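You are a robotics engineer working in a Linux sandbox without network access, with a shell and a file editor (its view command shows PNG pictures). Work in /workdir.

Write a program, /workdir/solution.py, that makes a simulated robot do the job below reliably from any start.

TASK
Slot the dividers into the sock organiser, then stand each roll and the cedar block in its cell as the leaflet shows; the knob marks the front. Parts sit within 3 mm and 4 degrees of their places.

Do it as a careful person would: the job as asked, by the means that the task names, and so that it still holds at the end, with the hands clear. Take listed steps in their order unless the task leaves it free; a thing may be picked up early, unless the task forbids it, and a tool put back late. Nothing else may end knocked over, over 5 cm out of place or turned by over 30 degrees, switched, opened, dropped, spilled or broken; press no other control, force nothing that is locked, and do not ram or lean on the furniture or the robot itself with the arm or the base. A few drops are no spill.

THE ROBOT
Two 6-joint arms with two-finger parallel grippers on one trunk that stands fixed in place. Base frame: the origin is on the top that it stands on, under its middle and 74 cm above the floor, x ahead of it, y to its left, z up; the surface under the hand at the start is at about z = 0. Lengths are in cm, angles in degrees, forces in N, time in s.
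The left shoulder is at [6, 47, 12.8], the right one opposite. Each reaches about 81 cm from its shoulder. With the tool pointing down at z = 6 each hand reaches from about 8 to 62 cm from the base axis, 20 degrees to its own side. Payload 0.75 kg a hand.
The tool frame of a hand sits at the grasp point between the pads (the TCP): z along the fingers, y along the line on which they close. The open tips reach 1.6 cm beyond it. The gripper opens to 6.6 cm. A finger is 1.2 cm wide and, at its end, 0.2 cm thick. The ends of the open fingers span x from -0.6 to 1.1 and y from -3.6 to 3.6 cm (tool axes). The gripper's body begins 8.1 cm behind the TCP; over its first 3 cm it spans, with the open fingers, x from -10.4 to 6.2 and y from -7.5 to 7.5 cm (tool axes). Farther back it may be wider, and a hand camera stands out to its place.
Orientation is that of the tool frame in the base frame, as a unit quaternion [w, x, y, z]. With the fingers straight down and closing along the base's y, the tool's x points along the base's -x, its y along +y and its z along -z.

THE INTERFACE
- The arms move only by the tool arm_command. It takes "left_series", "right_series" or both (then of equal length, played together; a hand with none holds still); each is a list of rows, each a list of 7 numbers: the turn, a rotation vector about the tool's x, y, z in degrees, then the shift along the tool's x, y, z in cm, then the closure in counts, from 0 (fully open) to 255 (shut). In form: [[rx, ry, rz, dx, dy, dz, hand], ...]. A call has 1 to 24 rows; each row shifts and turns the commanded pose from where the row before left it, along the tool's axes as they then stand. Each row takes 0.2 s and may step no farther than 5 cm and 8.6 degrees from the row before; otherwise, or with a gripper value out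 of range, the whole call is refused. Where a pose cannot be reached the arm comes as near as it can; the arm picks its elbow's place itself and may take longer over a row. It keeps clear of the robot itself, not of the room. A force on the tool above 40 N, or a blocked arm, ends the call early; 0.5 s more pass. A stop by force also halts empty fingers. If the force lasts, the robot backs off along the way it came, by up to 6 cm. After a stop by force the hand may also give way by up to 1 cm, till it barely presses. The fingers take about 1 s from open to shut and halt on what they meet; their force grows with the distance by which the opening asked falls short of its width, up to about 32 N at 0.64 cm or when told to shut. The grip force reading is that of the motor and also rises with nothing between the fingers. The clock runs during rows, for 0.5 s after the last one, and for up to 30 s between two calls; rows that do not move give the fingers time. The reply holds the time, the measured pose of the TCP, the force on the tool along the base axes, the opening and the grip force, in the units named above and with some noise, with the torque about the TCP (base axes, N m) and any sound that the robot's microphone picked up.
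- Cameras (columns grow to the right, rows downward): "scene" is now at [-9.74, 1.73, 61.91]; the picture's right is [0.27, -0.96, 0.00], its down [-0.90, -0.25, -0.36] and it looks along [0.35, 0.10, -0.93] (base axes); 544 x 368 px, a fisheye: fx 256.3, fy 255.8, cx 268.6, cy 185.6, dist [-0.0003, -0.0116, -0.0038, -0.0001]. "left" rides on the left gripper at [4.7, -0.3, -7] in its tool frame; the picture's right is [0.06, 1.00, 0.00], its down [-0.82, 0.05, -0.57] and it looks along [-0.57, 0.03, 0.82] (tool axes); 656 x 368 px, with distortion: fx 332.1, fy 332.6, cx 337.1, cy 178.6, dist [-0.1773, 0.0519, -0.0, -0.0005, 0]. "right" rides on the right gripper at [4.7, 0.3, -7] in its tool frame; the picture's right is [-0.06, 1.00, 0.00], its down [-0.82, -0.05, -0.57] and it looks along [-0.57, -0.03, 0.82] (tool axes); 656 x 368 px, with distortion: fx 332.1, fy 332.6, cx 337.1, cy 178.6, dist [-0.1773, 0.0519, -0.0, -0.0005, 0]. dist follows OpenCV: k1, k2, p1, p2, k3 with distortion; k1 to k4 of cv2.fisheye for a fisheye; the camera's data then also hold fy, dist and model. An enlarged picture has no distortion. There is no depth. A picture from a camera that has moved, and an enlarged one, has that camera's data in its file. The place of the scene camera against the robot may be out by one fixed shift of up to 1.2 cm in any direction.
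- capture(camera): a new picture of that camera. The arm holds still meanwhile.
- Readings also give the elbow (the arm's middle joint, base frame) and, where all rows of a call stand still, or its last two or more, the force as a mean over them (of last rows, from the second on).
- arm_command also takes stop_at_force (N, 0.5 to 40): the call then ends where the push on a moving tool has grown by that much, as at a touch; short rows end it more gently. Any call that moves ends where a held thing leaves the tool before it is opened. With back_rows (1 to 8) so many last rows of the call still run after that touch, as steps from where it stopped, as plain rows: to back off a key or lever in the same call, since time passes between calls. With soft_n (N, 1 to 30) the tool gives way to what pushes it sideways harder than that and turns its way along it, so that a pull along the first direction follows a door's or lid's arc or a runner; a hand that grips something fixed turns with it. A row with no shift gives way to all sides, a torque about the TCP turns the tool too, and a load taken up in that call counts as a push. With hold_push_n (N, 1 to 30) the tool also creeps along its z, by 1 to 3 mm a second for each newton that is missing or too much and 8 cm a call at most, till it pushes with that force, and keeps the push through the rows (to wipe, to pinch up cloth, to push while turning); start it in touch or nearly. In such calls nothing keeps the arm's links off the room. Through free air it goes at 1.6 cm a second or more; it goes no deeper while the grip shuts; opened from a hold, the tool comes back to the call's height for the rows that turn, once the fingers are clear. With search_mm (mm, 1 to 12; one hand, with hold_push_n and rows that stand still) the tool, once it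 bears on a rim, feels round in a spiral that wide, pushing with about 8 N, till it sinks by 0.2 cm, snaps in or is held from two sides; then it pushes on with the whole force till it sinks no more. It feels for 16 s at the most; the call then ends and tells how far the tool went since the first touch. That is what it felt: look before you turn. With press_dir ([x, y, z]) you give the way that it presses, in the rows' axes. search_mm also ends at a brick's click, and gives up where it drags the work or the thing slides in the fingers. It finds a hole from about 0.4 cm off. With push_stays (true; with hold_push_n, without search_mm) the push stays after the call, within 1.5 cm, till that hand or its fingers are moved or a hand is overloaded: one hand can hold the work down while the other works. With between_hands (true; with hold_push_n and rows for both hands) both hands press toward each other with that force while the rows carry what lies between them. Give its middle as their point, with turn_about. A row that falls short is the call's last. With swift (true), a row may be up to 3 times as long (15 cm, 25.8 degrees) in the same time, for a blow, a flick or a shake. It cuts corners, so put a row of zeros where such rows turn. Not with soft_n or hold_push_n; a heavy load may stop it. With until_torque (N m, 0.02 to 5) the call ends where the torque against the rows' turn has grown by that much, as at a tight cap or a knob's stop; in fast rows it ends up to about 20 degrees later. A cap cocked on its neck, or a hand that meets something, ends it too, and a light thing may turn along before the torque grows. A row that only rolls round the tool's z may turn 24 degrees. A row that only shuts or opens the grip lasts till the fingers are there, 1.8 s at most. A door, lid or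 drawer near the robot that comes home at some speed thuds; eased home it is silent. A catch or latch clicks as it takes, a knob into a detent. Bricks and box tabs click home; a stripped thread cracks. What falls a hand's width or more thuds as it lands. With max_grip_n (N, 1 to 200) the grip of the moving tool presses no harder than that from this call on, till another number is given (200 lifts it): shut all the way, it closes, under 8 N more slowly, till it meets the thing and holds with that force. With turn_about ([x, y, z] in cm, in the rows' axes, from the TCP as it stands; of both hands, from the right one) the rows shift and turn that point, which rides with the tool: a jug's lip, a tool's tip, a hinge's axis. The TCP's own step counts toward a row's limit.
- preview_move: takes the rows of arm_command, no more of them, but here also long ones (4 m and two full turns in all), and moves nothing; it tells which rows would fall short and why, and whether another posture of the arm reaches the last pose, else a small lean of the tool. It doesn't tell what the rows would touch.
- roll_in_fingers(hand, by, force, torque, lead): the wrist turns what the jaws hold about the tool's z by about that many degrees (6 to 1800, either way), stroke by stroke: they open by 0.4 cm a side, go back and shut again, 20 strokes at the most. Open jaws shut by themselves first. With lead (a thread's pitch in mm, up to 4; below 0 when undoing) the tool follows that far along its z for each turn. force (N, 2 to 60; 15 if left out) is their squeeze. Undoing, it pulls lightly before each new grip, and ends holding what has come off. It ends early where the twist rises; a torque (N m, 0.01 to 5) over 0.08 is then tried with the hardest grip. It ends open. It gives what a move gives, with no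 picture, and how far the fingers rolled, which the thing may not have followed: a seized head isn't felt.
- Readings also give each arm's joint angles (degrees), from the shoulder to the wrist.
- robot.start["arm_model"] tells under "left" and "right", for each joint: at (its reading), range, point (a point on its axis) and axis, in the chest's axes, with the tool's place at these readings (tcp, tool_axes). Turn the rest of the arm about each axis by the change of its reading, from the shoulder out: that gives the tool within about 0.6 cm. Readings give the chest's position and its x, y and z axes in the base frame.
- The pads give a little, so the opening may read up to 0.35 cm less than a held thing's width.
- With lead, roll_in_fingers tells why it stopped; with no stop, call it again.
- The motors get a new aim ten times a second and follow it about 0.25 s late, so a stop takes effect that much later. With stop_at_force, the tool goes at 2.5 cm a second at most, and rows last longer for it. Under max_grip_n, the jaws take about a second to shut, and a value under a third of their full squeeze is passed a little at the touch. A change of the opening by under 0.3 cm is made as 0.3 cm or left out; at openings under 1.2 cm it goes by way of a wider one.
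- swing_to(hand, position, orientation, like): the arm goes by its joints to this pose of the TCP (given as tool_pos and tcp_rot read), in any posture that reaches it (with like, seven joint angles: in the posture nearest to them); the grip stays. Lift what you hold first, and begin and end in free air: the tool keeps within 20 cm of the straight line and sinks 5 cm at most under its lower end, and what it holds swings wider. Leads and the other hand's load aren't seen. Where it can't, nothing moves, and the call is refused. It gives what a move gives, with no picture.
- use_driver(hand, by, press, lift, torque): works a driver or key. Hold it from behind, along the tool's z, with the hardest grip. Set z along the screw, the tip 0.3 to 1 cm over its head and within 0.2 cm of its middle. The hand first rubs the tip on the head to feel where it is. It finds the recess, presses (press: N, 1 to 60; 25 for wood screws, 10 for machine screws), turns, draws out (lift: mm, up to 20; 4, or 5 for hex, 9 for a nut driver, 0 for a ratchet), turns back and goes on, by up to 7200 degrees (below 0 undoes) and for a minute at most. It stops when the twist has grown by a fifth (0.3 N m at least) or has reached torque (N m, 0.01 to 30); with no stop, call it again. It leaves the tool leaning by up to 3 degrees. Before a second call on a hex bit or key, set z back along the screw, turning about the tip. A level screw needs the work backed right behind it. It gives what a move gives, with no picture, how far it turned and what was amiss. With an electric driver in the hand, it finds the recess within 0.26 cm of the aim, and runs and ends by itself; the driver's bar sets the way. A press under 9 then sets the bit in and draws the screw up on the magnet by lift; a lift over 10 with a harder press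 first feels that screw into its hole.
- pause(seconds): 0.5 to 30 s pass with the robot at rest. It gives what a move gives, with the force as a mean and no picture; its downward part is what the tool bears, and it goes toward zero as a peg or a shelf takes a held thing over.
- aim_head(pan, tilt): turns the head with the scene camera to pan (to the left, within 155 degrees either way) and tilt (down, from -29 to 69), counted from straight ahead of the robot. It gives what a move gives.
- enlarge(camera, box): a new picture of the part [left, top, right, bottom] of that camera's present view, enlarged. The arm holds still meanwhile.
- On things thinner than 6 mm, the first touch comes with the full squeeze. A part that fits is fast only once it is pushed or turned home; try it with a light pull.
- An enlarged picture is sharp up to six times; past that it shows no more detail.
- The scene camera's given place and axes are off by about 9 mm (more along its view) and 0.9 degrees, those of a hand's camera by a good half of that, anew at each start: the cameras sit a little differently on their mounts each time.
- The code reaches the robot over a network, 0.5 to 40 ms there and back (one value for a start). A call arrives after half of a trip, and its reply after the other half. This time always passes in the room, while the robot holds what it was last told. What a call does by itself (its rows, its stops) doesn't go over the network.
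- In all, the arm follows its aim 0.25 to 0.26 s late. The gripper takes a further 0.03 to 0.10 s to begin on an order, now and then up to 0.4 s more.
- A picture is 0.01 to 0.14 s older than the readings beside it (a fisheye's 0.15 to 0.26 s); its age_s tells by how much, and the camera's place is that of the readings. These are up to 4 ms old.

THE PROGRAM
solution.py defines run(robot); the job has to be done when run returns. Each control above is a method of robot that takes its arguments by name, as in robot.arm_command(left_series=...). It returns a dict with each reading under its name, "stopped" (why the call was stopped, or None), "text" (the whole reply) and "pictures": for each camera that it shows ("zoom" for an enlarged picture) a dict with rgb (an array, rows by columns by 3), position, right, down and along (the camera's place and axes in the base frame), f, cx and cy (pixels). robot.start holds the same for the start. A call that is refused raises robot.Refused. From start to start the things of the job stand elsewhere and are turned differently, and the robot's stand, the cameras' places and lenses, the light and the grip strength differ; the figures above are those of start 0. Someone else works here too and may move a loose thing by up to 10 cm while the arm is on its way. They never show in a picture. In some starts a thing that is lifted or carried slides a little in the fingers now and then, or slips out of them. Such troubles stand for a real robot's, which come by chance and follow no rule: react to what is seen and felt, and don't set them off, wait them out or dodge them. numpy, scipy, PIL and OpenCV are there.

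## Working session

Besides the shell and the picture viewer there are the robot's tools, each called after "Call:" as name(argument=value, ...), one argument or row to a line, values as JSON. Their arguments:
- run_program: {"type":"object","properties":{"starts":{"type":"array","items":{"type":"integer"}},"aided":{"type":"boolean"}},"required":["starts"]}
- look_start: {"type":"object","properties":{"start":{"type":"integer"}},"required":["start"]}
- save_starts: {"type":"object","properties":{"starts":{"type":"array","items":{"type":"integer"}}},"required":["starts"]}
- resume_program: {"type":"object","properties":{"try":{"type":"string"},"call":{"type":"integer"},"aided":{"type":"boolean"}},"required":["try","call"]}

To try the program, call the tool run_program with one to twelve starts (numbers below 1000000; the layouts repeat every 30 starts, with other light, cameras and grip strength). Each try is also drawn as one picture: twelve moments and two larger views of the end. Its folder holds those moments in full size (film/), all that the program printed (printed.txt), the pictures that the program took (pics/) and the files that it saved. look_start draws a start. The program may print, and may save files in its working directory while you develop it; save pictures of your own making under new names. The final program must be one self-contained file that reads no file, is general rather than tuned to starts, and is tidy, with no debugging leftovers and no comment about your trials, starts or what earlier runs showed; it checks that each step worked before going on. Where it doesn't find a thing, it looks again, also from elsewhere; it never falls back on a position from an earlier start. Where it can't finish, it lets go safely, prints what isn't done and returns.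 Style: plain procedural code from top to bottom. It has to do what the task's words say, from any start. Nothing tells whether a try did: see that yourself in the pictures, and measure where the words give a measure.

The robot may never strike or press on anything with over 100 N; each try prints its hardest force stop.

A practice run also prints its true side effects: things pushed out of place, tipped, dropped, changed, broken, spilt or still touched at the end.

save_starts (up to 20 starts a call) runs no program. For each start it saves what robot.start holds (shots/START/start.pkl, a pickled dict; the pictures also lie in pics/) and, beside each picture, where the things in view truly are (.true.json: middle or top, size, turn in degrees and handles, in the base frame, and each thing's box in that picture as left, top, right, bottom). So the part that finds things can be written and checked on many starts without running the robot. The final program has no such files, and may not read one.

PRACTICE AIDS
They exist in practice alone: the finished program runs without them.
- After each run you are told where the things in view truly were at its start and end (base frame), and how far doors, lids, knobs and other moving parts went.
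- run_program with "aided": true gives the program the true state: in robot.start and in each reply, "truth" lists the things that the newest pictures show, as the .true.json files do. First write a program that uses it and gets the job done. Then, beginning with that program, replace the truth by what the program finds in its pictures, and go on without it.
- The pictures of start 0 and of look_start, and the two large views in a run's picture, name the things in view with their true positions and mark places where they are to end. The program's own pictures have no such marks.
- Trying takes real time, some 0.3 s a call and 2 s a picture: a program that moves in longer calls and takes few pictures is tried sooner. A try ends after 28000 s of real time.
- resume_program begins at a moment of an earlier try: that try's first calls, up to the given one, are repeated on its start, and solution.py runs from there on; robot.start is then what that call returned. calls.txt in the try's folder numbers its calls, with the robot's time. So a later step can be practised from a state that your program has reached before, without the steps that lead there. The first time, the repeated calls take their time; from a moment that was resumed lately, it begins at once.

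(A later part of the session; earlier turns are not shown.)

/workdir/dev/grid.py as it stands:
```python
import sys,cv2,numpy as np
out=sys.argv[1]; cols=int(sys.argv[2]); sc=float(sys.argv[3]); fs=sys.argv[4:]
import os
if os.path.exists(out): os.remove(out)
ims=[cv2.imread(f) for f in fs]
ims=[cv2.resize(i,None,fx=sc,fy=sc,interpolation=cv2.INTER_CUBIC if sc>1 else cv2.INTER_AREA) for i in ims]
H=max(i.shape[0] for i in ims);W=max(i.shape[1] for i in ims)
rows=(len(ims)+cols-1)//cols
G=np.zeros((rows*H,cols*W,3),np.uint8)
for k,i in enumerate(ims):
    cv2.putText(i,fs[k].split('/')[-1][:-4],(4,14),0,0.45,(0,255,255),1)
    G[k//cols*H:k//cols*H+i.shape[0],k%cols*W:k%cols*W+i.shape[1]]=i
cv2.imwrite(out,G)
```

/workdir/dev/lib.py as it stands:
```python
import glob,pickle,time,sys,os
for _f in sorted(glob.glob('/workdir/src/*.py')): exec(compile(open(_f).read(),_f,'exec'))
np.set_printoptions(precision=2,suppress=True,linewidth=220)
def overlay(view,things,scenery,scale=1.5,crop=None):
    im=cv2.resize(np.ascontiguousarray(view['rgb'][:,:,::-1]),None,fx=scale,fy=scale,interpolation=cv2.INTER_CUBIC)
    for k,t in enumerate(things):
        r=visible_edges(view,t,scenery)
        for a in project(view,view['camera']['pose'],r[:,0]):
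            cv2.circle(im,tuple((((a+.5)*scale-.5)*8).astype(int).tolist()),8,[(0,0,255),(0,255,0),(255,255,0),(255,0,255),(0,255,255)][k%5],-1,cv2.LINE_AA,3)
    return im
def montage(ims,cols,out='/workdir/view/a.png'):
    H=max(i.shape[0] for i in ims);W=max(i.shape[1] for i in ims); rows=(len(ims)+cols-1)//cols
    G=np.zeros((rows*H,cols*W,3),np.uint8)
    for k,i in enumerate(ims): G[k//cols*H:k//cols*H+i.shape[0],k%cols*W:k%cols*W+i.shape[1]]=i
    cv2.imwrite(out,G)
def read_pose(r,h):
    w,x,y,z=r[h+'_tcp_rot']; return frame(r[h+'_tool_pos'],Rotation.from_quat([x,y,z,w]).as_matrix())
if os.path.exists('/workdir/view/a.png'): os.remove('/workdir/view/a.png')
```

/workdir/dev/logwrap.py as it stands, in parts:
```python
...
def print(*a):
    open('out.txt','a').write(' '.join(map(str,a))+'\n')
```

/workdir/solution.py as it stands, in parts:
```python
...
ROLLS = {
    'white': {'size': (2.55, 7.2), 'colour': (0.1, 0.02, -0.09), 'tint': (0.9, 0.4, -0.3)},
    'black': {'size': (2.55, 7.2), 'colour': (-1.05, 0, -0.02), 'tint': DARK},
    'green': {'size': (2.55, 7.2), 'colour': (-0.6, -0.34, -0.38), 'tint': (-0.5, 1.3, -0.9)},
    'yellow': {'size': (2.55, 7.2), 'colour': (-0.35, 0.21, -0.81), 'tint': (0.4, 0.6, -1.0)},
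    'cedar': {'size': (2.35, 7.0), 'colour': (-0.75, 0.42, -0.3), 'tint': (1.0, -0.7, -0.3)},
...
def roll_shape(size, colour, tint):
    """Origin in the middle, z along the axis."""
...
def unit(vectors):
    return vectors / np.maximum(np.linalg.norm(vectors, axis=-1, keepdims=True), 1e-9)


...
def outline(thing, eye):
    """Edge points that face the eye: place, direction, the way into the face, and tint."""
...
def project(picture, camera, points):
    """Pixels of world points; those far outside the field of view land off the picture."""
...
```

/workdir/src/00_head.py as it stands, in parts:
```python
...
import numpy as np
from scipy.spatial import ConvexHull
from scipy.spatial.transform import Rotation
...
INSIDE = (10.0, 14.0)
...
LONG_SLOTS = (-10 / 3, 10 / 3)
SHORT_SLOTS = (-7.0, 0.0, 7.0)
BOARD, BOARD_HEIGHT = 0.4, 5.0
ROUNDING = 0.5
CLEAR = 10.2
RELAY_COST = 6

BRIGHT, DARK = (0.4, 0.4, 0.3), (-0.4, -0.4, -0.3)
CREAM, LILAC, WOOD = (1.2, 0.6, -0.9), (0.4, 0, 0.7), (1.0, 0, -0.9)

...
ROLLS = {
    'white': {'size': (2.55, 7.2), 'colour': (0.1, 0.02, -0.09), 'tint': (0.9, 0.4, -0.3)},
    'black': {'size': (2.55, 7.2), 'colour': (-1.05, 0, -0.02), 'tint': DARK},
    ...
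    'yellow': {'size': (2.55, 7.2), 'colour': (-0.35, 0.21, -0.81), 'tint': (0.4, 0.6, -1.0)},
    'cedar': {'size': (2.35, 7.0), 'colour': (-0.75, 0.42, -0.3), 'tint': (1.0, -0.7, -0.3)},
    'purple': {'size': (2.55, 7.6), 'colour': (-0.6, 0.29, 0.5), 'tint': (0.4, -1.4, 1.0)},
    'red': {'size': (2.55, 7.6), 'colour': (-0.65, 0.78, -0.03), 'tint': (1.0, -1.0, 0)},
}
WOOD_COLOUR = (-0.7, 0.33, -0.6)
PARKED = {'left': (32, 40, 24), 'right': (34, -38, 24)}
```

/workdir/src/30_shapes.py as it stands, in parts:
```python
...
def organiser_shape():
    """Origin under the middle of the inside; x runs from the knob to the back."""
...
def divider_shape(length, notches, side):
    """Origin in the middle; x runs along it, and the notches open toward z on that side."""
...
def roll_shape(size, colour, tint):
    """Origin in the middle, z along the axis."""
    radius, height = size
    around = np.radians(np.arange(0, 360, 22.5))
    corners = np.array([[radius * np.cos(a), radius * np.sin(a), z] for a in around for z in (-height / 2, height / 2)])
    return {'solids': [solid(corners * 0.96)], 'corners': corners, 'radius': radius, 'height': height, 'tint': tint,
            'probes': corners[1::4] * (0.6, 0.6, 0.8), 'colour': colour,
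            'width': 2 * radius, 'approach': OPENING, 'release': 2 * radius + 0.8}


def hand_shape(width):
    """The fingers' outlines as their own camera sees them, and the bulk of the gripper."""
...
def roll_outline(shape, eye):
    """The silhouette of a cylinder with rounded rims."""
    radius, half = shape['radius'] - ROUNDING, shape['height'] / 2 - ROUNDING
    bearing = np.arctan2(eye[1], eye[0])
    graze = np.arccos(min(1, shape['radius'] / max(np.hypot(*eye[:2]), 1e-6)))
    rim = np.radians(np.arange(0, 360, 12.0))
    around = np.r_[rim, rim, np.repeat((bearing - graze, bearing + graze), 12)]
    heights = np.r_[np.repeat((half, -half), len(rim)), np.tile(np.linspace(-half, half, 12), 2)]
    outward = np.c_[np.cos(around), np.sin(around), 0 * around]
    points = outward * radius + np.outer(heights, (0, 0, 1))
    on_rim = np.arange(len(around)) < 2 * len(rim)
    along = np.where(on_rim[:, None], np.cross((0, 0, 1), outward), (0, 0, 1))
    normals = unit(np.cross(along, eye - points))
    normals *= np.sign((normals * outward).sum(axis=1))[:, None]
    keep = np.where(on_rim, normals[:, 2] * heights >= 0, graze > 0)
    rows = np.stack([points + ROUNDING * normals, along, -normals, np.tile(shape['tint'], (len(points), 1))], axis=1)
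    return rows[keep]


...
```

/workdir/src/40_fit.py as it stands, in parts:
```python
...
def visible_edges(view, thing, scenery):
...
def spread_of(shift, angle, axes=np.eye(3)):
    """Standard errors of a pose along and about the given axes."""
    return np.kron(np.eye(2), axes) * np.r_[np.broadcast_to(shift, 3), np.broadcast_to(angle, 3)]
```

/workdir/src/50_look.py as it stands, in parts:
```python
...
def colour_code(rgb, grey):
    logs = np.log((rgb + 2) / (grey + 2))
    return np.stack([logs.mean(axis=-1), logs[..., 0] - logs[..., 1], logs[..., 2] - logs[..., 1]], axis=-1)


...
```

```bash
cd /workdir/runs/016_start0 && grep '^  fit' out.txt | tail -14 | cut -c1-150; python ../../dev/grid.py ../../view/a.png 2 1.0 fit062_0.jpg fit050_0.jpg fit052_0.jpg fit053_0.jpg fit055_0.jpg fit058_0.jpg
```

```text
  fit49 sho:115/0.82 org:708/0.71 lon:219/0.75 lon:207/0.75 sho:114/0.75 | lef[-0.03 -0.01  0.03 -0.04  0.06  0.04] sho[-0.   -0.06  0.1   0.24  0.02 
  fit50 whi:67/0.45 bla:93/0.41 bla:54/0.39 yel:54/0.56 gre:108/0.27 ced:88/0.70 | rig[ 0.32 -0.07  0.17  0.13  0.06 -0.02] whi[-0.07  0.03  0.    0. 
  fit51 whi:81/0.48 org:750/0.72 lon:237/0.80 lon:189/0.73 sho:114/0.69 sho:81/0.74 sho:120/0.66 | rig[-0.04 -0.05 -0.08 -0.16 -0.1   0.04] whi[-0.12 
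  fit52 whi:81/0.48 org:739/0.73 lon:241/0.79 lon:189/0.72 sho:114/0.74 sho:85/0.72 sho:117/0.68 | rig[-0.01  0.01 -0.   -0.03 -0.02 -0.04] whi[-0.01 
  fit53 whi:57/0.47 org:798/0.74 lon:236/0.80 lon:189/0.73 sho:114/0.71 sho:95/0.70 sho:116/0.57 | rig[-0.03 -0.03  0.01 -0.04 -0.13 -0.12] whi[ 0.03 
  fit54 whi:83/0.47 org:817/0.81 gre:54/0.52 ced:54/0.83 red:79/0.50 | rig[ 0.06  0.    0.    0.01 -0.04 -0.  ] whi[ 0.22 -0.25  0.    0.    0.   -0. 
  fit55 whi:54/0.51 org:446/0.60 | rig[ 0.05 -0.01  0.04 -0.01  0.01  0.02] whi[ 0.03 -0.   -0.25  0.32  0.26  0.02] org[-0.01 -0.    0.    0.    0.  
  fit56 whi:54/0.51 org:474/0.59 | rig[-0.01  0.    0.01  0.    0.02  0.02] whi[-0.02  0.01  0.    0.02  0.04  0.02] org[-0.01 -0.01  0.    0.    0.  
  fit57 whi:57/0.73 org:492/0.60 | rig[-0.   -0.04  0.05 -0.    0.03  0.03] whi[ 0.07  0.09 -0.07  0.09 -0.07 -0.  ] org[0.01 0.   0.   0.   0.   0.01
  fit58 whi:78/0.59 org:450/0.59 | lef[ 0.06 -0.09  0.09 -0.04 -0.04 -0.07] whi[ 0.06  0.19  0.    0.   -0.   -0.01] org[-0.01 -0.    0.    0.    0.  
  fit59 whi:98/0.45 org:813/0.76 lon:273/0.75 sho:119/0.75 sho:201/0.71 whi:48/0.47 | lef[ 0.03 -0.04  0.03  0.17  0.01  0.1 ] whi[-0.01  0.04  0.25  
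  fit60 whi:97/0.48 org:807/0.75 lon:272/0.75 sho:107/0.73 sho:196/0.72 whi:56/0.49 | lef[ 0.01 -0.03  0.03  0.08 -0.01 -0.03] whi[ 0.   -0.03  0.01  
  fit61 whi:79/0.71 org:842/0.75 lon:327/0.77 sho:115/0.72 sho:235/0.69 whi:77/0.47 | lef[-0.01 -0.06  0.05  0.15 -0.04 -0.01] whi[-0.04 -0.14 -0.1   
  fit62 bla:79/0.39 gre:84/0.28 ced:54/0.74 | rig[ 0.02  0.    0.01  0.   -0.   -0.  ] bla[ 0.18 -0.12  0.    0.    0.   -0.  ] gre[ 0.01 -0.01  0.   
```

View /workdir/view/a.png

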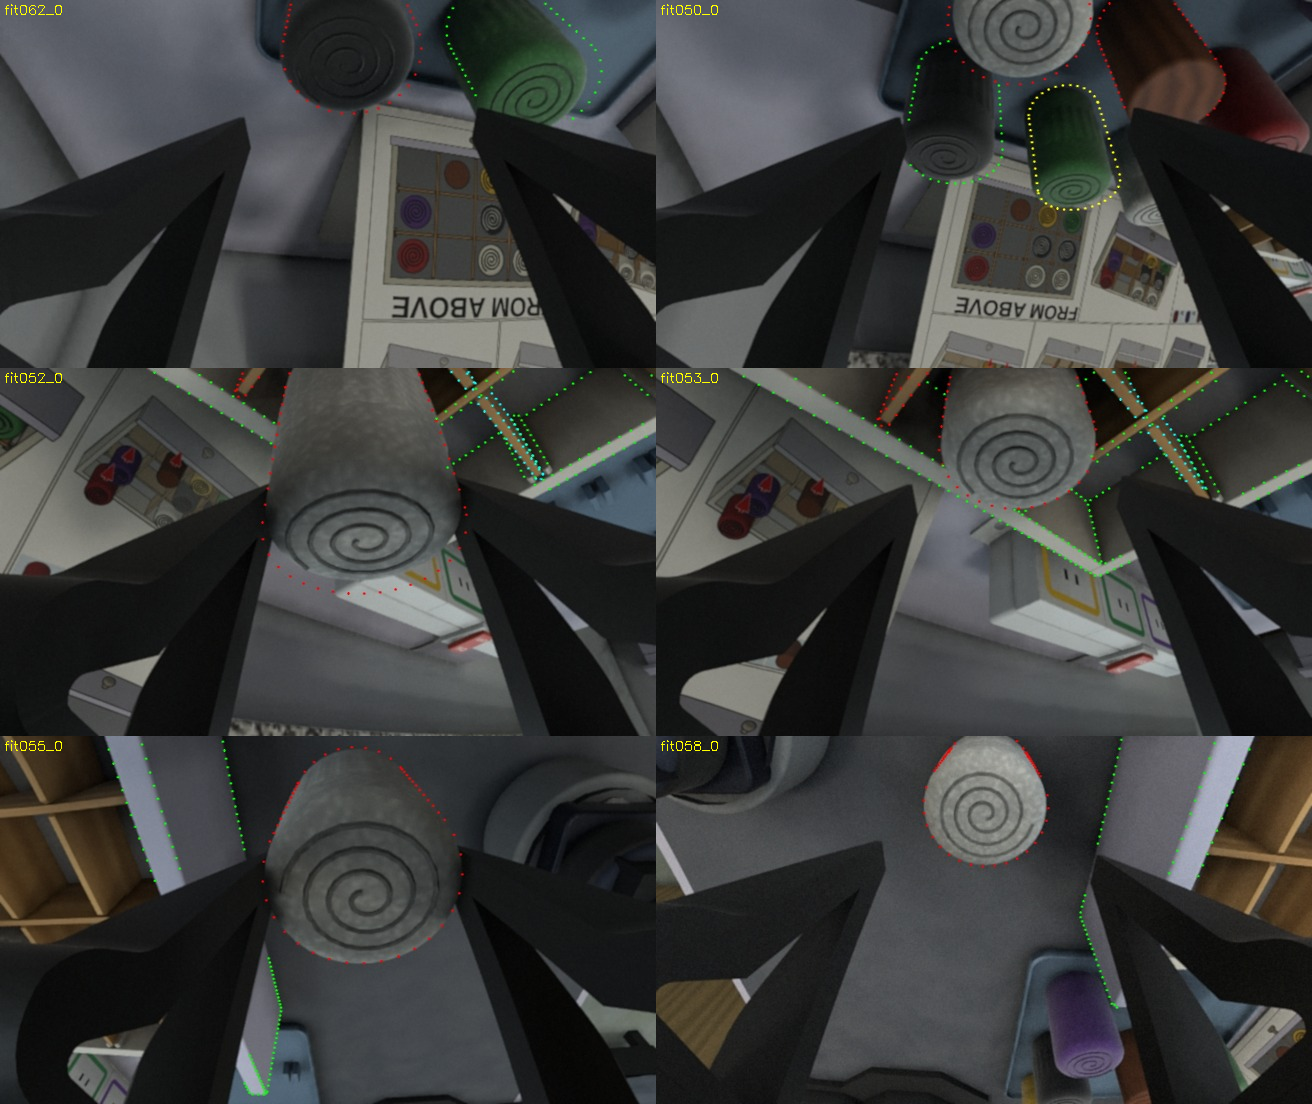

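```bash
cd /workdir && cat > dev/replay.py <<'E'
# usage: replay.py rundir solution  -> snapshots of all fits
import sys,pickle,os,copy
run_dir=os.path.abspath(sys.argv[1]); code=open(sys.argv[2]).read()
os.makedirs('/tmp/rp',exist_ok=True); os.chdir('/tmp/rp')
log=pickle.load(open(run_dir+'/log.pkl','rb'))
class Fake:
    start=log[0][2]; Refused=RuntimeError; i=0
    def __getattr__(s,n):
        def f(**k):
            Fake.i+=1; assert log[Fake.i][0]==n,(Fake.i,n,log[Fake.i][0]); return log[Fake.i][2]
        return f
G={}; exec(code,G); G['DBG']['save']=False; G['Log'].save=lambda s:None
snaps=[]; f0=G['fit']
def fit(views,things,scenery,free,guesses=120):
    r=f0(views,things,scenery,free,guesses)
    def cp(t): return {'kind':t.get('kind'),'name':t.get('name'),'pose':t['pose'].copy(),'width':t.get('width'),'carrier':(t.get('carrier') or {}).get('name')}
    snaps.append({'views':[{**{k:x for k,x in v.items() if k in('rgb','f','fy','cx','cy','dist','model')},'camera':{'pose':v['camera']['pose'].copy()}} for v in views],'things':[cp(t) for t in things],'scenery':[cp(t) for t in scenery]})
    return r
G['fit']=fit
try: G['run'](Fake())
finally: pickle.dump(snaps,open(run_dir+'/snaps.pkl','wb'))
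E
cp solution.py runs/016_start0/solution.py; time python dev/replay.py runs/016_start0 solution.py
cat > dev/prof1.py <<'E'
exec(open('dev/lib.py').read())
S=pickle.load(open('runs/016_start0/snaps.pkl','rb'))
ims=[]
for n,vi,k in ((52,0,0),(50,0,4),(62,0,1),(58,0,None),(55,1,0),(57,1,0),(3,0,5),(3,0,7),(3,0,8),(3,0,2)):
    s=S[n-1]; v=s['views'][vi]
    t=s['things'][k] if k is not None else [t for t in s['scenery'] if t['kind']=='purple'][0]
    # virtual view: rectified so that the axis is vertical, 40 px per cm on the plane through the axis facing the eye
    eye=v['camera']['pose'][:3,3]; ax=t['pose'][:3,2]; d=unit(eye-t['pose'][:3,3]); r=unit(np.cross(ax,d)); u=np.cross(d,r)
    g=np.mgrid[5.5:-5.5:330j,-4:4:240j]; P=t['pose'][:3,3]+g[0][...,None]*u+g[1][...,None]*r
    im=cv2.remap(np.ascontiguousarray(v['rgb'][:,:,::-1]),project(v,v['camera']['pose'],P).astype(np.float32),None,cv2.INTER_CUBIC)
    im=(255*(im/255)**.6).astype(np.uint8)
    t['shape']=roll_shape(**ROLLS[t['kind']]); o=outline(t,eye)[:,0]
    q=eye+(o-eye)*(((t['pose'][:3,3]-eye)@d)/((o-eye)@d))[:,None]-t['pose'][:3,3]
    for a,b in zip(q@r,q@u): cv2.circle(im,(int((a+4)*30),int((5.5-b)*30)),1,(0,0,255),-1)
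    ims.append(im)
montage(ims,5)
E
python dev/prof1.py
```

```text
real	0m24.723s
user	0m33.414s
sys	0m0.553s
```

View /workdir/view/a.png

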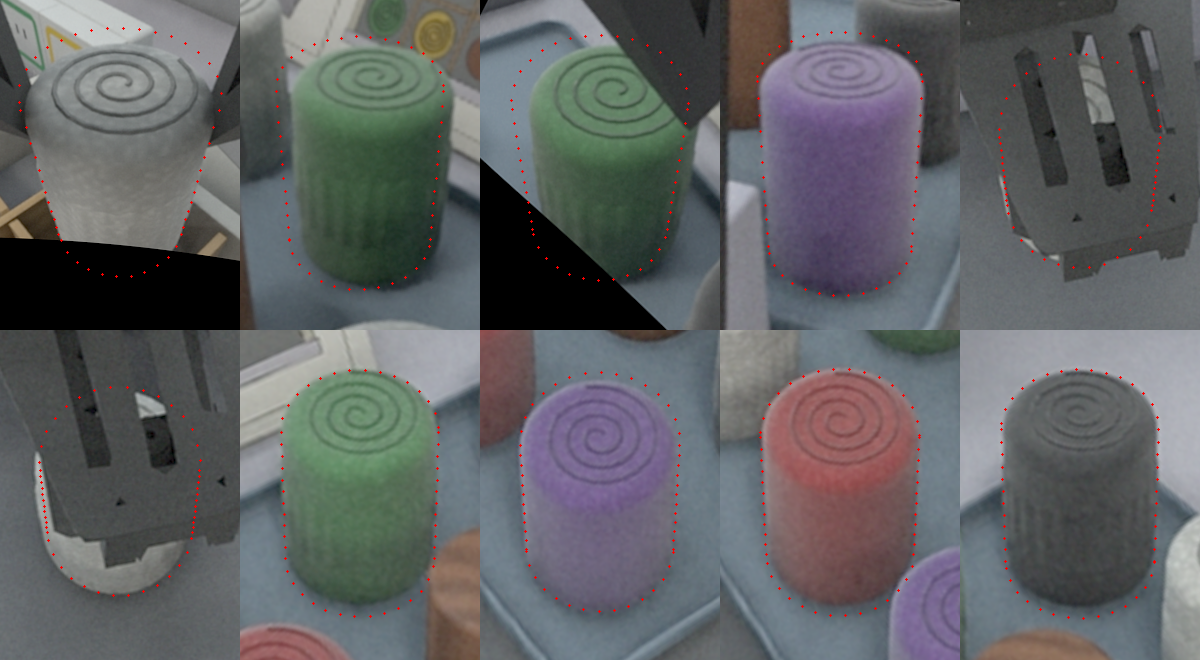

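```bash
cd /workdir && python - <<'E'
p='src/30_shapes.py'; s=open(p).read()
s=s.replace('''    radius, height = size
''','''    radius, height, rounding = size
''').replace("""'radius': radius, 'height': height, 'tint': tint,""","""'radius': radius, 'height': height,
            'rounding': rounding, 'tint': tint,""")
s=s.replace("shape['radius'] - ROUNDING, shape['height'] / 2 - ROUNDING","shape['radius'] - shape['rounding'], shape['height'] / 2 - shape['rounding']").replace("points + ROUNDING * normals","points + shape['rounding'] * normals")
open(p,'w').write(s)
p='src/00_head.py'; s=open(p).read()
s=s.replace("ROUNDING = 0.5\n","").replace("(2.55, 7.2)","SOCK").replace("(2.55, 7.6)","TIE").replace("(2.35, 7.0)","CEDAR").replace("\nBRIGHT, DARK","\n# Radius, height and rounding of the rims.\nSOCK, TIE, CEDAR = (2.55, 7.2, 0.5), (2.55, 7.6, 0.5), (2.35, 7.0, 0.5)\n\nBRIGHT, DARK")
open(p,'w').write(s)
E
cat > dev/prof2.py <<'E'
exec(open('dev/lib.py').read())
S=pickle.load(open('runs/016_start0/snaps.pkl','rb'))
SH={'organiser':organiser_shape(),'long':divider_shape(27.8,SHORT_SLOTS,1),'short':divider_shape(19.8,LONG_SLOTS,-1)}
def build(s,size,kinds):
    sc=[]
    for t in s['scenery']:
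        t=dict(t); t['carrier']=None
        if t['name']: t['shape']=hand_shape(t['width']); t['angles']=0
        else: t['shape']=SH.get(t['kind']) or roll_shape(size if t['kind'] in kinds else ROLLS[t['kind']]['size'],0,ROLLS[t['kind']]['tint'])
        sc.append(t)
    return sc
def score(size,kinds):
    tot=n=0
    for k,vi in ((3,0),(50,0),(52,0),(53,0),(54,0),(56,0),(57,0),(58,0),(60,0),(61,0),(62,0)):
        s=S[k-1]; sc=build(s,size,kinds); v=s['views'][vi]
        for t in sc:
            if t['kind'] in kinds and len(visible_edges(v,t,sc))>25:
                fit([v],[t],sc,[(t,spread_of((.3,.3,.1),.3))],12); tot+=t['support']*t['seen']; n+=t['seen']
    return tot/n
for kinds,H,R,Q in ((('white','black','green','yellow'),(7.0,7.2),(2.42,2.48,2.55),(.7,.85,1.0,1.15)),(('purple','red'),(7.4,7.6),(2.42,2.48,2.55),(.55,.7,.85,1.0)),(('cedar',),(7.0,),(2.3,2.35),(.2,.35,.5,.6))):
    for h in H:
        for r in R: print(kinds[0],h,r,np.array([score((r,h,q),kinds) for q in Q]))
E
time python dev/prof2.py
```

```text
white 7.0 2.42 [0.52 0.49 0.46 0.45]
white 7.0 2.48 [0.57 0.54 0.53 0.5 ]
white 7.0 2.55 [0.59 0.61 0.55 0.54]
white 7.2 2.42 [0.52 0.52 0.48 0.46]
white 7.2 2.48 [0.55 0.57 0.54 0.52]
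white 7.2 2.55 [0.59 0.59 0.6  0.55]
purple 7.4 2.42 [0.6  0.56 0.5  0.48]
purple 7.4 2.48 [0.64 0.7  0.63 0.57]
purple 7.4 2.55 [0.45 0.61 0.65 0.58]
purple 7.6 2.42 [0.54 0.59 0.56 0.5 ]
purple 7.6 2.48 [0.5  0.64 0.69 0.63]
purple 7.6 2.55 [0.43 0.46 0.6  0.65]
cedar 7.0 2.3 [0.82 0.86 0.76 0.72]
cedar 7.0 2.35 [0.69 0.79 0.78 0.74]
real	0m14.223s
user	0m14.303s
sys	0m0.112s
```

```bash
cd /workdir && cat > dev/an10.py <<'E'
exec(open('dev/lib.py').read())
log=pickle.load(open(sys.argv[1]+'/log.pkl','rb'))
for rng in sys.argv[2:]:
  a,b=map(int,rng.split('-')); print()
  for i in range(a,b):
    n,k,r=log[i]
    if n!='arm_command': print(i,n); continue
    h='left' if 'left_series' in k else 'right'; R=np.array(k[h+'_series']); P=read_pose(r,h)
    print(i,h[0],len(R),'cmd',P[:3,:3]@R[:,3:6].sum(0),int(R[-1,6]),'pos',P[:3,3],'F',np.array(r[h+'_ft_force']),r[h+'_gripper_width'],r['stopped'] or '')
E
python dev/an10.py runs/016_start0 91-110 430-441 456-463
```

```text
91 l 3 cmd [-0.01  0.11 -0.14] 255 pos [29.39 -1.76 10.77] F [ 10.1 -22.3   2.1] 0.27 
92 l 3 cmd [-0.03  0.06  0.02] 255 pos [29.27 -1.63 10.79] F [  6.7 -15.9   0.3] 0.27 
93 l 3 cmd [ 0.05 -0.03 -0.  ] 255 pos [29.3  -1.65 11.01] F [  3.6 -10.    0.2] 0.27 
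94 l 2 cmd [ 0.03 -0.01 -0.4 ] 255 pos [29.43 -1.64 10.36] F [ 10.9 -22.6   2. ] 0.27 
95 l 2 cmd [-0.06 -0.02 -0.4 ] 255 pos [29.35 -1.6   9.93] F [ 10.8 -23.1   1.3] 0.27 
96 l 2 cmd [ 0.   -0.05 -0.4 ] 255 pos [29.38 -1.69  9.87] F [  9.5 -19.    1.7] 0.27 
97 l 2 cmd [-0.02  0.01 -0.4 ] 255 pos [29.34 -1.76  9.63] F [  7.9 -15.2   3. ] 0.27 
98 l 2 cmd [ 0.01  0.06 -0.4 ] 255 pos [29.33 -1.67  9.18] F [  7.  -14.7   3.6] 0.27 
99 l 2 cmd [ 0.01 -0.   -0.34] 255 pos [29.32 -1.56  9.19] F [-7.6 16.4 -4.2] 0.27 
100 capture
101 enlarge
102 l 2 cmd [ 0.03 -0.06 -0.6 ] 255 pos [29.36 -1.67  9.04] F [-3.6  6.   2.5] 0.27 
103 l 2 cmd [ 0.    0.03 -0.6 ] 255 pos [29.4  -1.77  8.58] F [ 0.5 -1.9  5.3] 0.27 
104 l 2 cmd [-0.03  0.1  -0.6 ] 255 pos [29.37 -1.66  7.82] F [ 2.3 -4.1  4.5] 0.27 
105 l 2 cmd [ 0.    0.01 -0.6 ] 255 pos [29.39 -1.62  7.35] F [ 1.  -2.   4.5] 0.27 
106 l 2 cmd [-0.01 -0.01 -0.6 ] 255 pos [29.33 -1.53  6.79] F [ 2.9 -5.2  5.1] 0.27 
107 l 2 cmd [ 0.03 -0.08 -0.6 ] 255 pos [29.29 -1.54  6.36] F [-1.8  2.3  4.2] 0.27 
108 l 1 cmd [ 0. -0. -0.] 193 pos [29.33 -1.49  6.25] F [-3.4  7.4  1.1] 1.59 
109 l 6 cmd [ 0.13 -0.12  6.44] 193 pos [29.32 -1.34 10.64] F [ 0.9 -1.9 -7.4] 1.59 

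430 l 3 cmd [-0.12  0.27 -0.79] 0 pos [13.9  -3.98 11.45] F [  2.2 -11.2   4.3] 6.6 
431 l 3 cmd [-0.08  0.12 -0.8 ] 0 pos [13.88 -3.91 10.61] F [  1.6 -10.6   3.4] 6.6 
432 l 3 cmd [-0.07  0.05 -0.52] 0 pos [13.64 -3.69  9.51] F [  3.  -17.5   2. ] 6.6 
433 l 3 cmd [ 0.1  -0.11  0.37] 0 pos [13.67 -3.71  9.93] F [ 0.1 -1.8 -1.6] 6.6 
434 l 3 cmd [ 0.08 -0.1   0.04] 0 pos [13.72 -3.81  9.97] F [ 1.6 -4.2 -0.4] 6.6 
435 l 2 cmd [ 0.05 -0.03 -1.  ] 0 pos [13.77 -4.11  9.67] F [  1.6 -11.2   3.9] 6.6 
436 l 2 cmd [ 0.01  0.2  -1.  ] 0 pos [13.84 -3.81  8.58] F [  2.1 -10.5   3.4] 6.6 
437 l 2 cmd [-0.03 -0.03 -1.  ] 0 pos [13.92 -3.82  8.05] F [-1.3  9.7  0. ] 6.6 
438 l 1 cmd [ 0. -0.  0.] 255 pos [13.87 -3.75  8.04] F [-2.3 14.1 -0.1] 4.92 
439 l 7 cmd [ 0.2  -0.18  5.71] 255 pos [14.02 -3.71 11.79] F [ 0.7 -1.5 -7.3] 4.92 
440 l 18 cmd [22.66 20.02  2.24] 255 pos [39.43 12.89 16.42] F [ 1.  -2.7  4.2] 4.92 

456 l 3 cmd [ 0.06 -0.07  0.02] 255 pos [39.51 12.3   9.17] F [ 2.4 -2.   0.6] 4.92 
457 l 3 cmd [-0.06  0.06  0.03] 255 pos [39.48 12.25  9.16] F [ 4.9 -4.4  1.3] 4.92 
458 l 3 cmd [-0.04  0.1   0.04] 255 pos [39.39 12.34  9.18] F [ 5.8 -6.7  2.5] 4.92 
459 l 2 cmd [ 0.02  0.03 -0.6 ] 255 pos [39.39 12.25  8.94] F [  7.6 -10.    7.6] 4.92 
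460 l 2 cmd [ 0.02  0.1  -0.38] 255 pos [39.39 12.22  8.94] F [ 6.6 -6.8 11.1] 4.92 
461 l 1 cmd [-0.  0. -0.] 27 pos [39.45 12.29  8.84] F [ 1.9 -2.8  4.6] 5.91 
462 l 7 cmd [ 0.27 -0.23  6.88] 27 pos [39.6  12.29 13.92] F [ 0.6 -1.3 -6.2] 5.91 
```

```bash
cd /workdir && cat > dev/leaf1.py <<'E'
exec(open('dev/lib.py').read())
ims=[]
for f in sys.argv[1:]:
    rgb=cv2.imread(f)[:,:,::-1].astype(np.float32); g=rgb.mean(2)
    paper=cv2.morphologyEx(cv2.blur(g,(3,3)),cv2.MORPH_CLOSE,np.ones((121,121),np.uint8))
    m=(g<0.72*paper).astype(np.uint8)
    ims+= [rgb[:,:,::-1].astype(np.uint8),cv2.cvtColor(m*255,cv2.COLOR_GRAY2BGR)]
    print(rgb.shape)
montage([i[:380] for i in ims],2)
E
python dev/leaf1.py runs/015_start3/pics/012_zoom.png $(ls runs/016_start0/pics/*zoom.png | sed -n 4p)
```

```text
(544, 544, 3)
(544, 544, 3)
```

View /workdir/view/a.png

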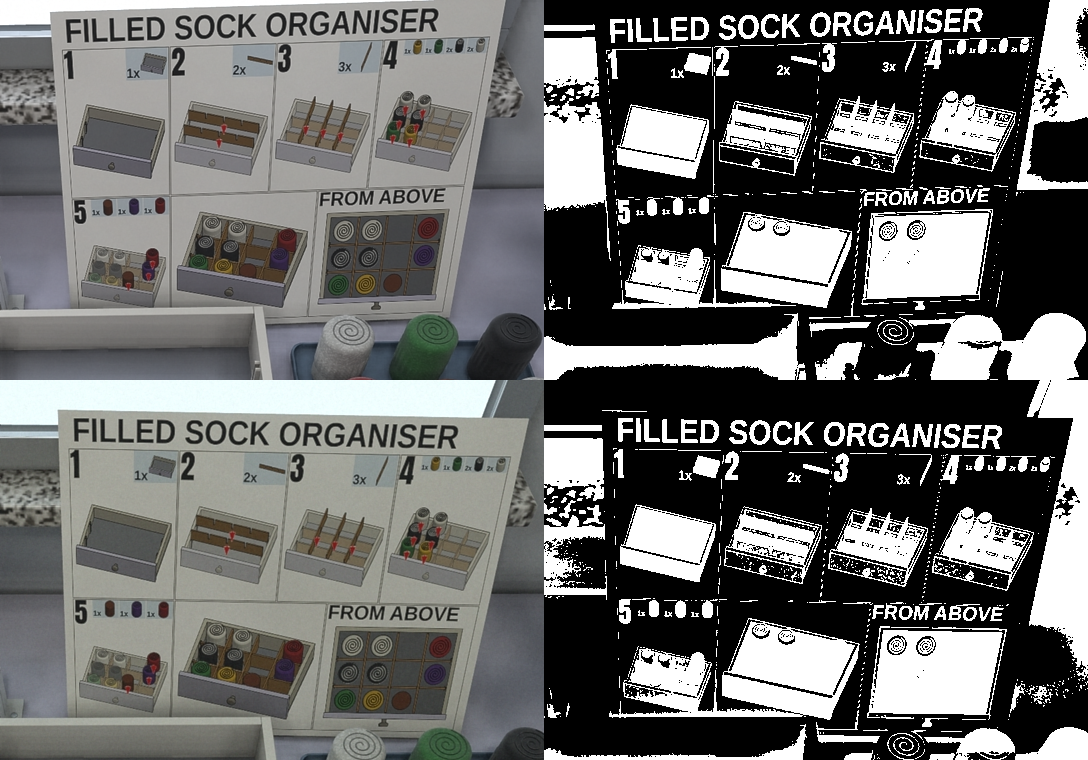

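```bash
cd /workdir && cat > src/55_leaflet.py <<'E'
# ---------------------------------------------------------------- the leaflet

def dark_panels(rgb):
    """Dark four-cornered drawings on light paper, each straightened to 40 pixels a cell with a margin of one cell."""
    grey = rgb.mean(axis=2)
    paper = cv2.morphologyEx(cv2.blur(grey, (3, 3)), cv2.MORPH_CLOSE, np.ones((121, 121), np.uint8))
    for share in (0.72, 0.64, 0.8):
        mask = binary_fill_holes(binary_opening(grey < share * paper, np.ones((3, 3))))
        mask = binary_opening(mask, np.ones((9, 9))).astype(np.uint8)
        for contour in cv2.findContours(mask, cv2.RETR_EXTERNAL, cv2.CHAIN_APPROX_SIMPLE)[0]:
            hull = cv2.convexHull(contour)
            corners = cv2.approxPolyDP(hull, 0.03 * cv2.arcLength(hull, True), True)[:, 0].astype(np.float32)
            if len(corners) == 4 and cv2.contourArea(contour) > max(2000, 0.8 * cv2.contourArea(hull)):
                corners = np.roll(corners, -np.argmin(corners.sum(axis=1)), axis=0)
                flatten = cv2.getPerspectiveTransform(corners, np.float32([(40, 40), (200, 40), (200, 160), (40, 160)]))
                yield cv2.warpPerspective(rgb, flatten, (240, 200), borderMode=cv2.BORDER_REPLICATE)


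def read_panel(panel):
    """Match the cells of a drawing from above, its knob at the bottom, to the things; gives the misfit and their cells."""
    strip = panel[169:178].mean(axis=(0, 2))
    if strip[114:126].mean() > 0.87 * min(strip[70:105].mean(), strip[135:170].mean()):
        return np.inf, []
    paper = np.median(panel[169:178, 50:190], axis=(0, 1))
    cells = [(row, column) for column in range(4) for row in range(3)]
    patches = [panel[53 + 40 * row:67 + 40 * row, 53 + 40 * column:67 + 40 * column] for row, column in cells]
    codes = np.array([[*colour_code(patch.mean(axis=(0, 1)), paper), np.log(patch.mean(axis=2) + 2).std()] for patch in patches])
    kinds = CONTENTS + (None,) * (len(cells) - len(CONTENTS))
    drawn = np.array([ROLLS[kind]['drawn'] if kind else EMPTY_CELL for kind in kinds])
    misfit = (((drawn[:, None] - codes) / (0.2, 0.12, 0.15, 0.08)) ** 2).sum(axis=2)
    order = linear_sum_assignment(misfit)[1]
    read_panel.codes = codes
    return misfit[range(len(kinds)), order].max(), [cells[i] for i in order[:len(CONTENTS)]]


def read_leaflet(view):
    """The cell of each roll, as x and y in the organiser, or None if the view doesn't show them."""
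    panels = list(dark_panels(view['rgb'].astype(np.float32)))
    misfit, cells = min((read_panel(side) for panel in panels for side in (panel, panel[::-1, ::-1])), default=(np.inf, []))
    return [((1 - row) * 2 * INSIDE[0] / 3, (1.5 - column) * INSIDE[1] / 2) for row, column in cells] if misfit < 12 else None


E
python - <<'E'
p='/workdir/src/00_head.py'; s=open(p).read()
s=s.replace("from scipy.spatial import","from scipy.ndimage import binary_fill_holes, binary_opening\nfrom scipy.optimize import linear_sum_assignment\nfrom scipy.spatial import")
s=s.replace("WOOD_COLOUR =","CONTENTS = ('white', 'white', 'black', 'black', 'yellow', 'green', 'cedar', 'purple', 'red')\nEMPTY_CELL = (0, 0, 0, 0)\nWOOD_COLOUR =")
s=s.replace("(2.55, 7.2, 0.5), (2.55, 7.6, 0.5), (2.35, 7.0, 0.5)","(2.53, 7.2, 0.95), (2.5, 7.6, 0.85), (2.32, 7.0, 0.35)")
open(p,'w').write(s)
E
cat > dev/leaf2.py <<'E'
exec(open('dev/lib.py').read())
for k in ROLLS: ROLLS[k].setdefault('drawn',(0,0,0,0))
for f in sys.argv[1:]:
    rgb=cv2.imread(f)[:,:,::-1].astype(np.float32)
    for p in dark_panels(rgb):
        for fl,side in enumerate((p,p[::-1,::-1])):
            m,c=read_panel(side); strip=side[169:178].mean(axis=(0,2))
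            print(fl,round(m,1),round(strip[114:126].mean()/min(strip[70:105].mean(), strip[135:170].mean()),2),end=' | ')
            if m<1e9 and read_panel.codes[9,1]>.4: print();print(read_panel.codes.T); cv2.imwrite('view/a.png',cv2.resize(side[:,:,::-1],None,fx=2,fy=2))
    print()
E
python dev/leaf2.py runs/015_start3/pics/012_zoom.png $(ls runs/016_start0/pics/*zoom.png | sed -n 4p)
```

```text
0 inf 1.05 | 1 inf 1.06 | 0 inf 1.01 | 1 inf 0.95 | 0 79.6 0.62 | 
[[-0.38 -0.72 -1.13 -0.4  -0.73 -0.83 -0.74 -0.74 -1.13 -1.22 -1.13 -0.77]
 [ 0.01 -0.01 -0.44  0.01 -0.01  0.2  -0.02 -0.03  0.41  0.77  0.24 -0.02]
 [-0.05  0.01 -0.37 -0.05  0.01 -0.77  0.04  0.05 -0.19  0.04  0.52  0.04]
 [ 0.19  0.2   0.14  0.2   0.21  0.18  0.01  0.01  0.01  0.1   0.09  0.01]]
1 inf 1.03 | 0 inf 1.01 | 1 inf 1.02 | 0 inf 1.12 | 1 inf 1.22 | 0 inf 1.08 | 1 inf 1.02 | 0 inf 1.03 | 1 inf 1.13 | 0 inf 1.05 | 1 inf 1.04 | 0 inf 1.0 | 1 inf 0.94 | 0 80.5 0.62 | 
[[-0.39 -0.72 -1.14 -0.4  -0.72 -0.86 -0.74 -0.74 -1.13 -1.23 -1.13 -0.77]
 [ 0.01 -0.01 -0.44  0.01 -0.01  0.2  -0.02 -0.03  0.41  0.77  0.23 -0.02]
 [-0.05  0.01 -0.38 -0.05  0.01 -0.8   0.04  0.04 -0.19  0.04  0.52  0.04]
 [ 0.19  0.2   0.15  0.19  0.21  0.19  0.01  0.01  0.01  0.1   0.09  0.01]]
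1 inf 1.0 | 0 inf 1.03 | 1 inf 1.07 | 0 inf 1.0 | 1 inf 1.0 | 0 inf 1.01 | 1 inf 1.01 | 0 80.6 0.61 | 
[[-0.32 -0.79 -1.11 -0.35 -0.71 -0.84 -0.73 -0.73 -1.12 -1.2  -1.14 -0.76]
 [ 0.01 -0.01 -0.44  0.01 -0.01  0.2  -0.02 -0.03  0.41  0.78  0.24 -0.02]
 [-0.04  0.02 -0.37 -0.05  0.01 -0.79  0.04  0.05 -0.19  0.04  0.53  0.04]
 [ 0.23  0.31  0.17  0.21  0.24  0.2   0.01  0.01  0.01  0.11  0.09  0.01]]
1 inf 1.01 | 0 inf 1.0 | 1 inf 1.03 | 0 inf 1.01 | 1 inf 1.04 | 0 inf 1.01 | 1 inf 1.02 | 0 inf 1.02 | 1 inf 1.36 | 0 inf 1.03 | 1 7.4 0.79 | 0 inf 1.03 | 1 inf 1.04 | 
0 inf 1.05 | 1 inf 0.92 | 0 75.5 0.62 | 
[[-0.32 -0.64 -1.14 -0.33 -0.67 -0.81 -0.67 -0.67 -1.1  -1.14 -1.08 -0.74]
 [ 0.01 -0.01 -0.45  0.01 -0.01  0.2  -0.01 -0.03  0.41  0.78  0.23 -0.02]
 [-0.05  0.01 -0.39 -0.05  0.01 -0.81  0.04  0.04 -0.2   0.04  0.54  0.04]
 [ 0.16  0.18  0.12  0.17  0.18  0.16  0.02  0.02  0.02  0.09  0.08  0.02]]
1 inf 1.05 | 0 inf 1.06 | 1 inf 1.08 | 0 inf 1.11 | 1 inf 1.0 | 0 inf 1.02 | 1 inf 1.0 | 0 inf 1.04 | 1 inf 0.98 | 0 74.7 0.62 | 
[[-0.32 -0.64 -1.15 -0.33 -0.67 -0.81 -0.67 -0.67 -1.1  -1.14 -1.08 -0.74]
 [ 0.01 -0.01 -0.45  0.01 -0.01  0.2  -0.01 -0.03  0.41  0.77  0.23 -0.02]
 [-0.05  0.01 -0.39 -0.05  0.01 -0.81  0.04  0.04 -0.2   0.03  0.53  0.04]
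 [ 0.16  0.18  0.12  0.17  0.18  0.16  0.02  0.02  0.02  0.09  0.08  0.02]]
1 inf 1.01 | 0 inf 1.07 | 1 inf 1.52 | 0 inf 1.06 | 1 inf 1.05 | 0 inf 1.27 | 1 inf 0.99 | 0 72.8 0.68 | 
[[-0.26 -0.67 -1.11 -0.27 -0.65 -0.83 -0.66 -0.66 -1.09 -1.11 -1.06 -0.73]
 [ 0.01 -0.01 -0.45  0.01 -0.01  0.2  -0.01 -0.03  0.41  0.76  0.23 -0.02]
 [-0.04  0.02 -0.39 -0.04  0.01 -0.83  0.05  0.04 -0.2   0.03  0.54  0.04]
 [ 0.19  0.26  0.14  0.18  0.19  0.16  0.02  0.02  0.02  0.1   0.09  0.02]]
1 inf 1.02 | 0 inf 1.02 | 1 8.9 0.83 | 0 inf 1.05 | 1 inf 1.02 | 0 inf 1.03 | 1 inf 1.04 | 0 inf 1.1 | 1 inf 1.04 | [ WARN:0@0.367] global loadsave.cpp:1063 imwrite_ Unsupported depth image for selected encoder is fallbacked to CV_8U.
```

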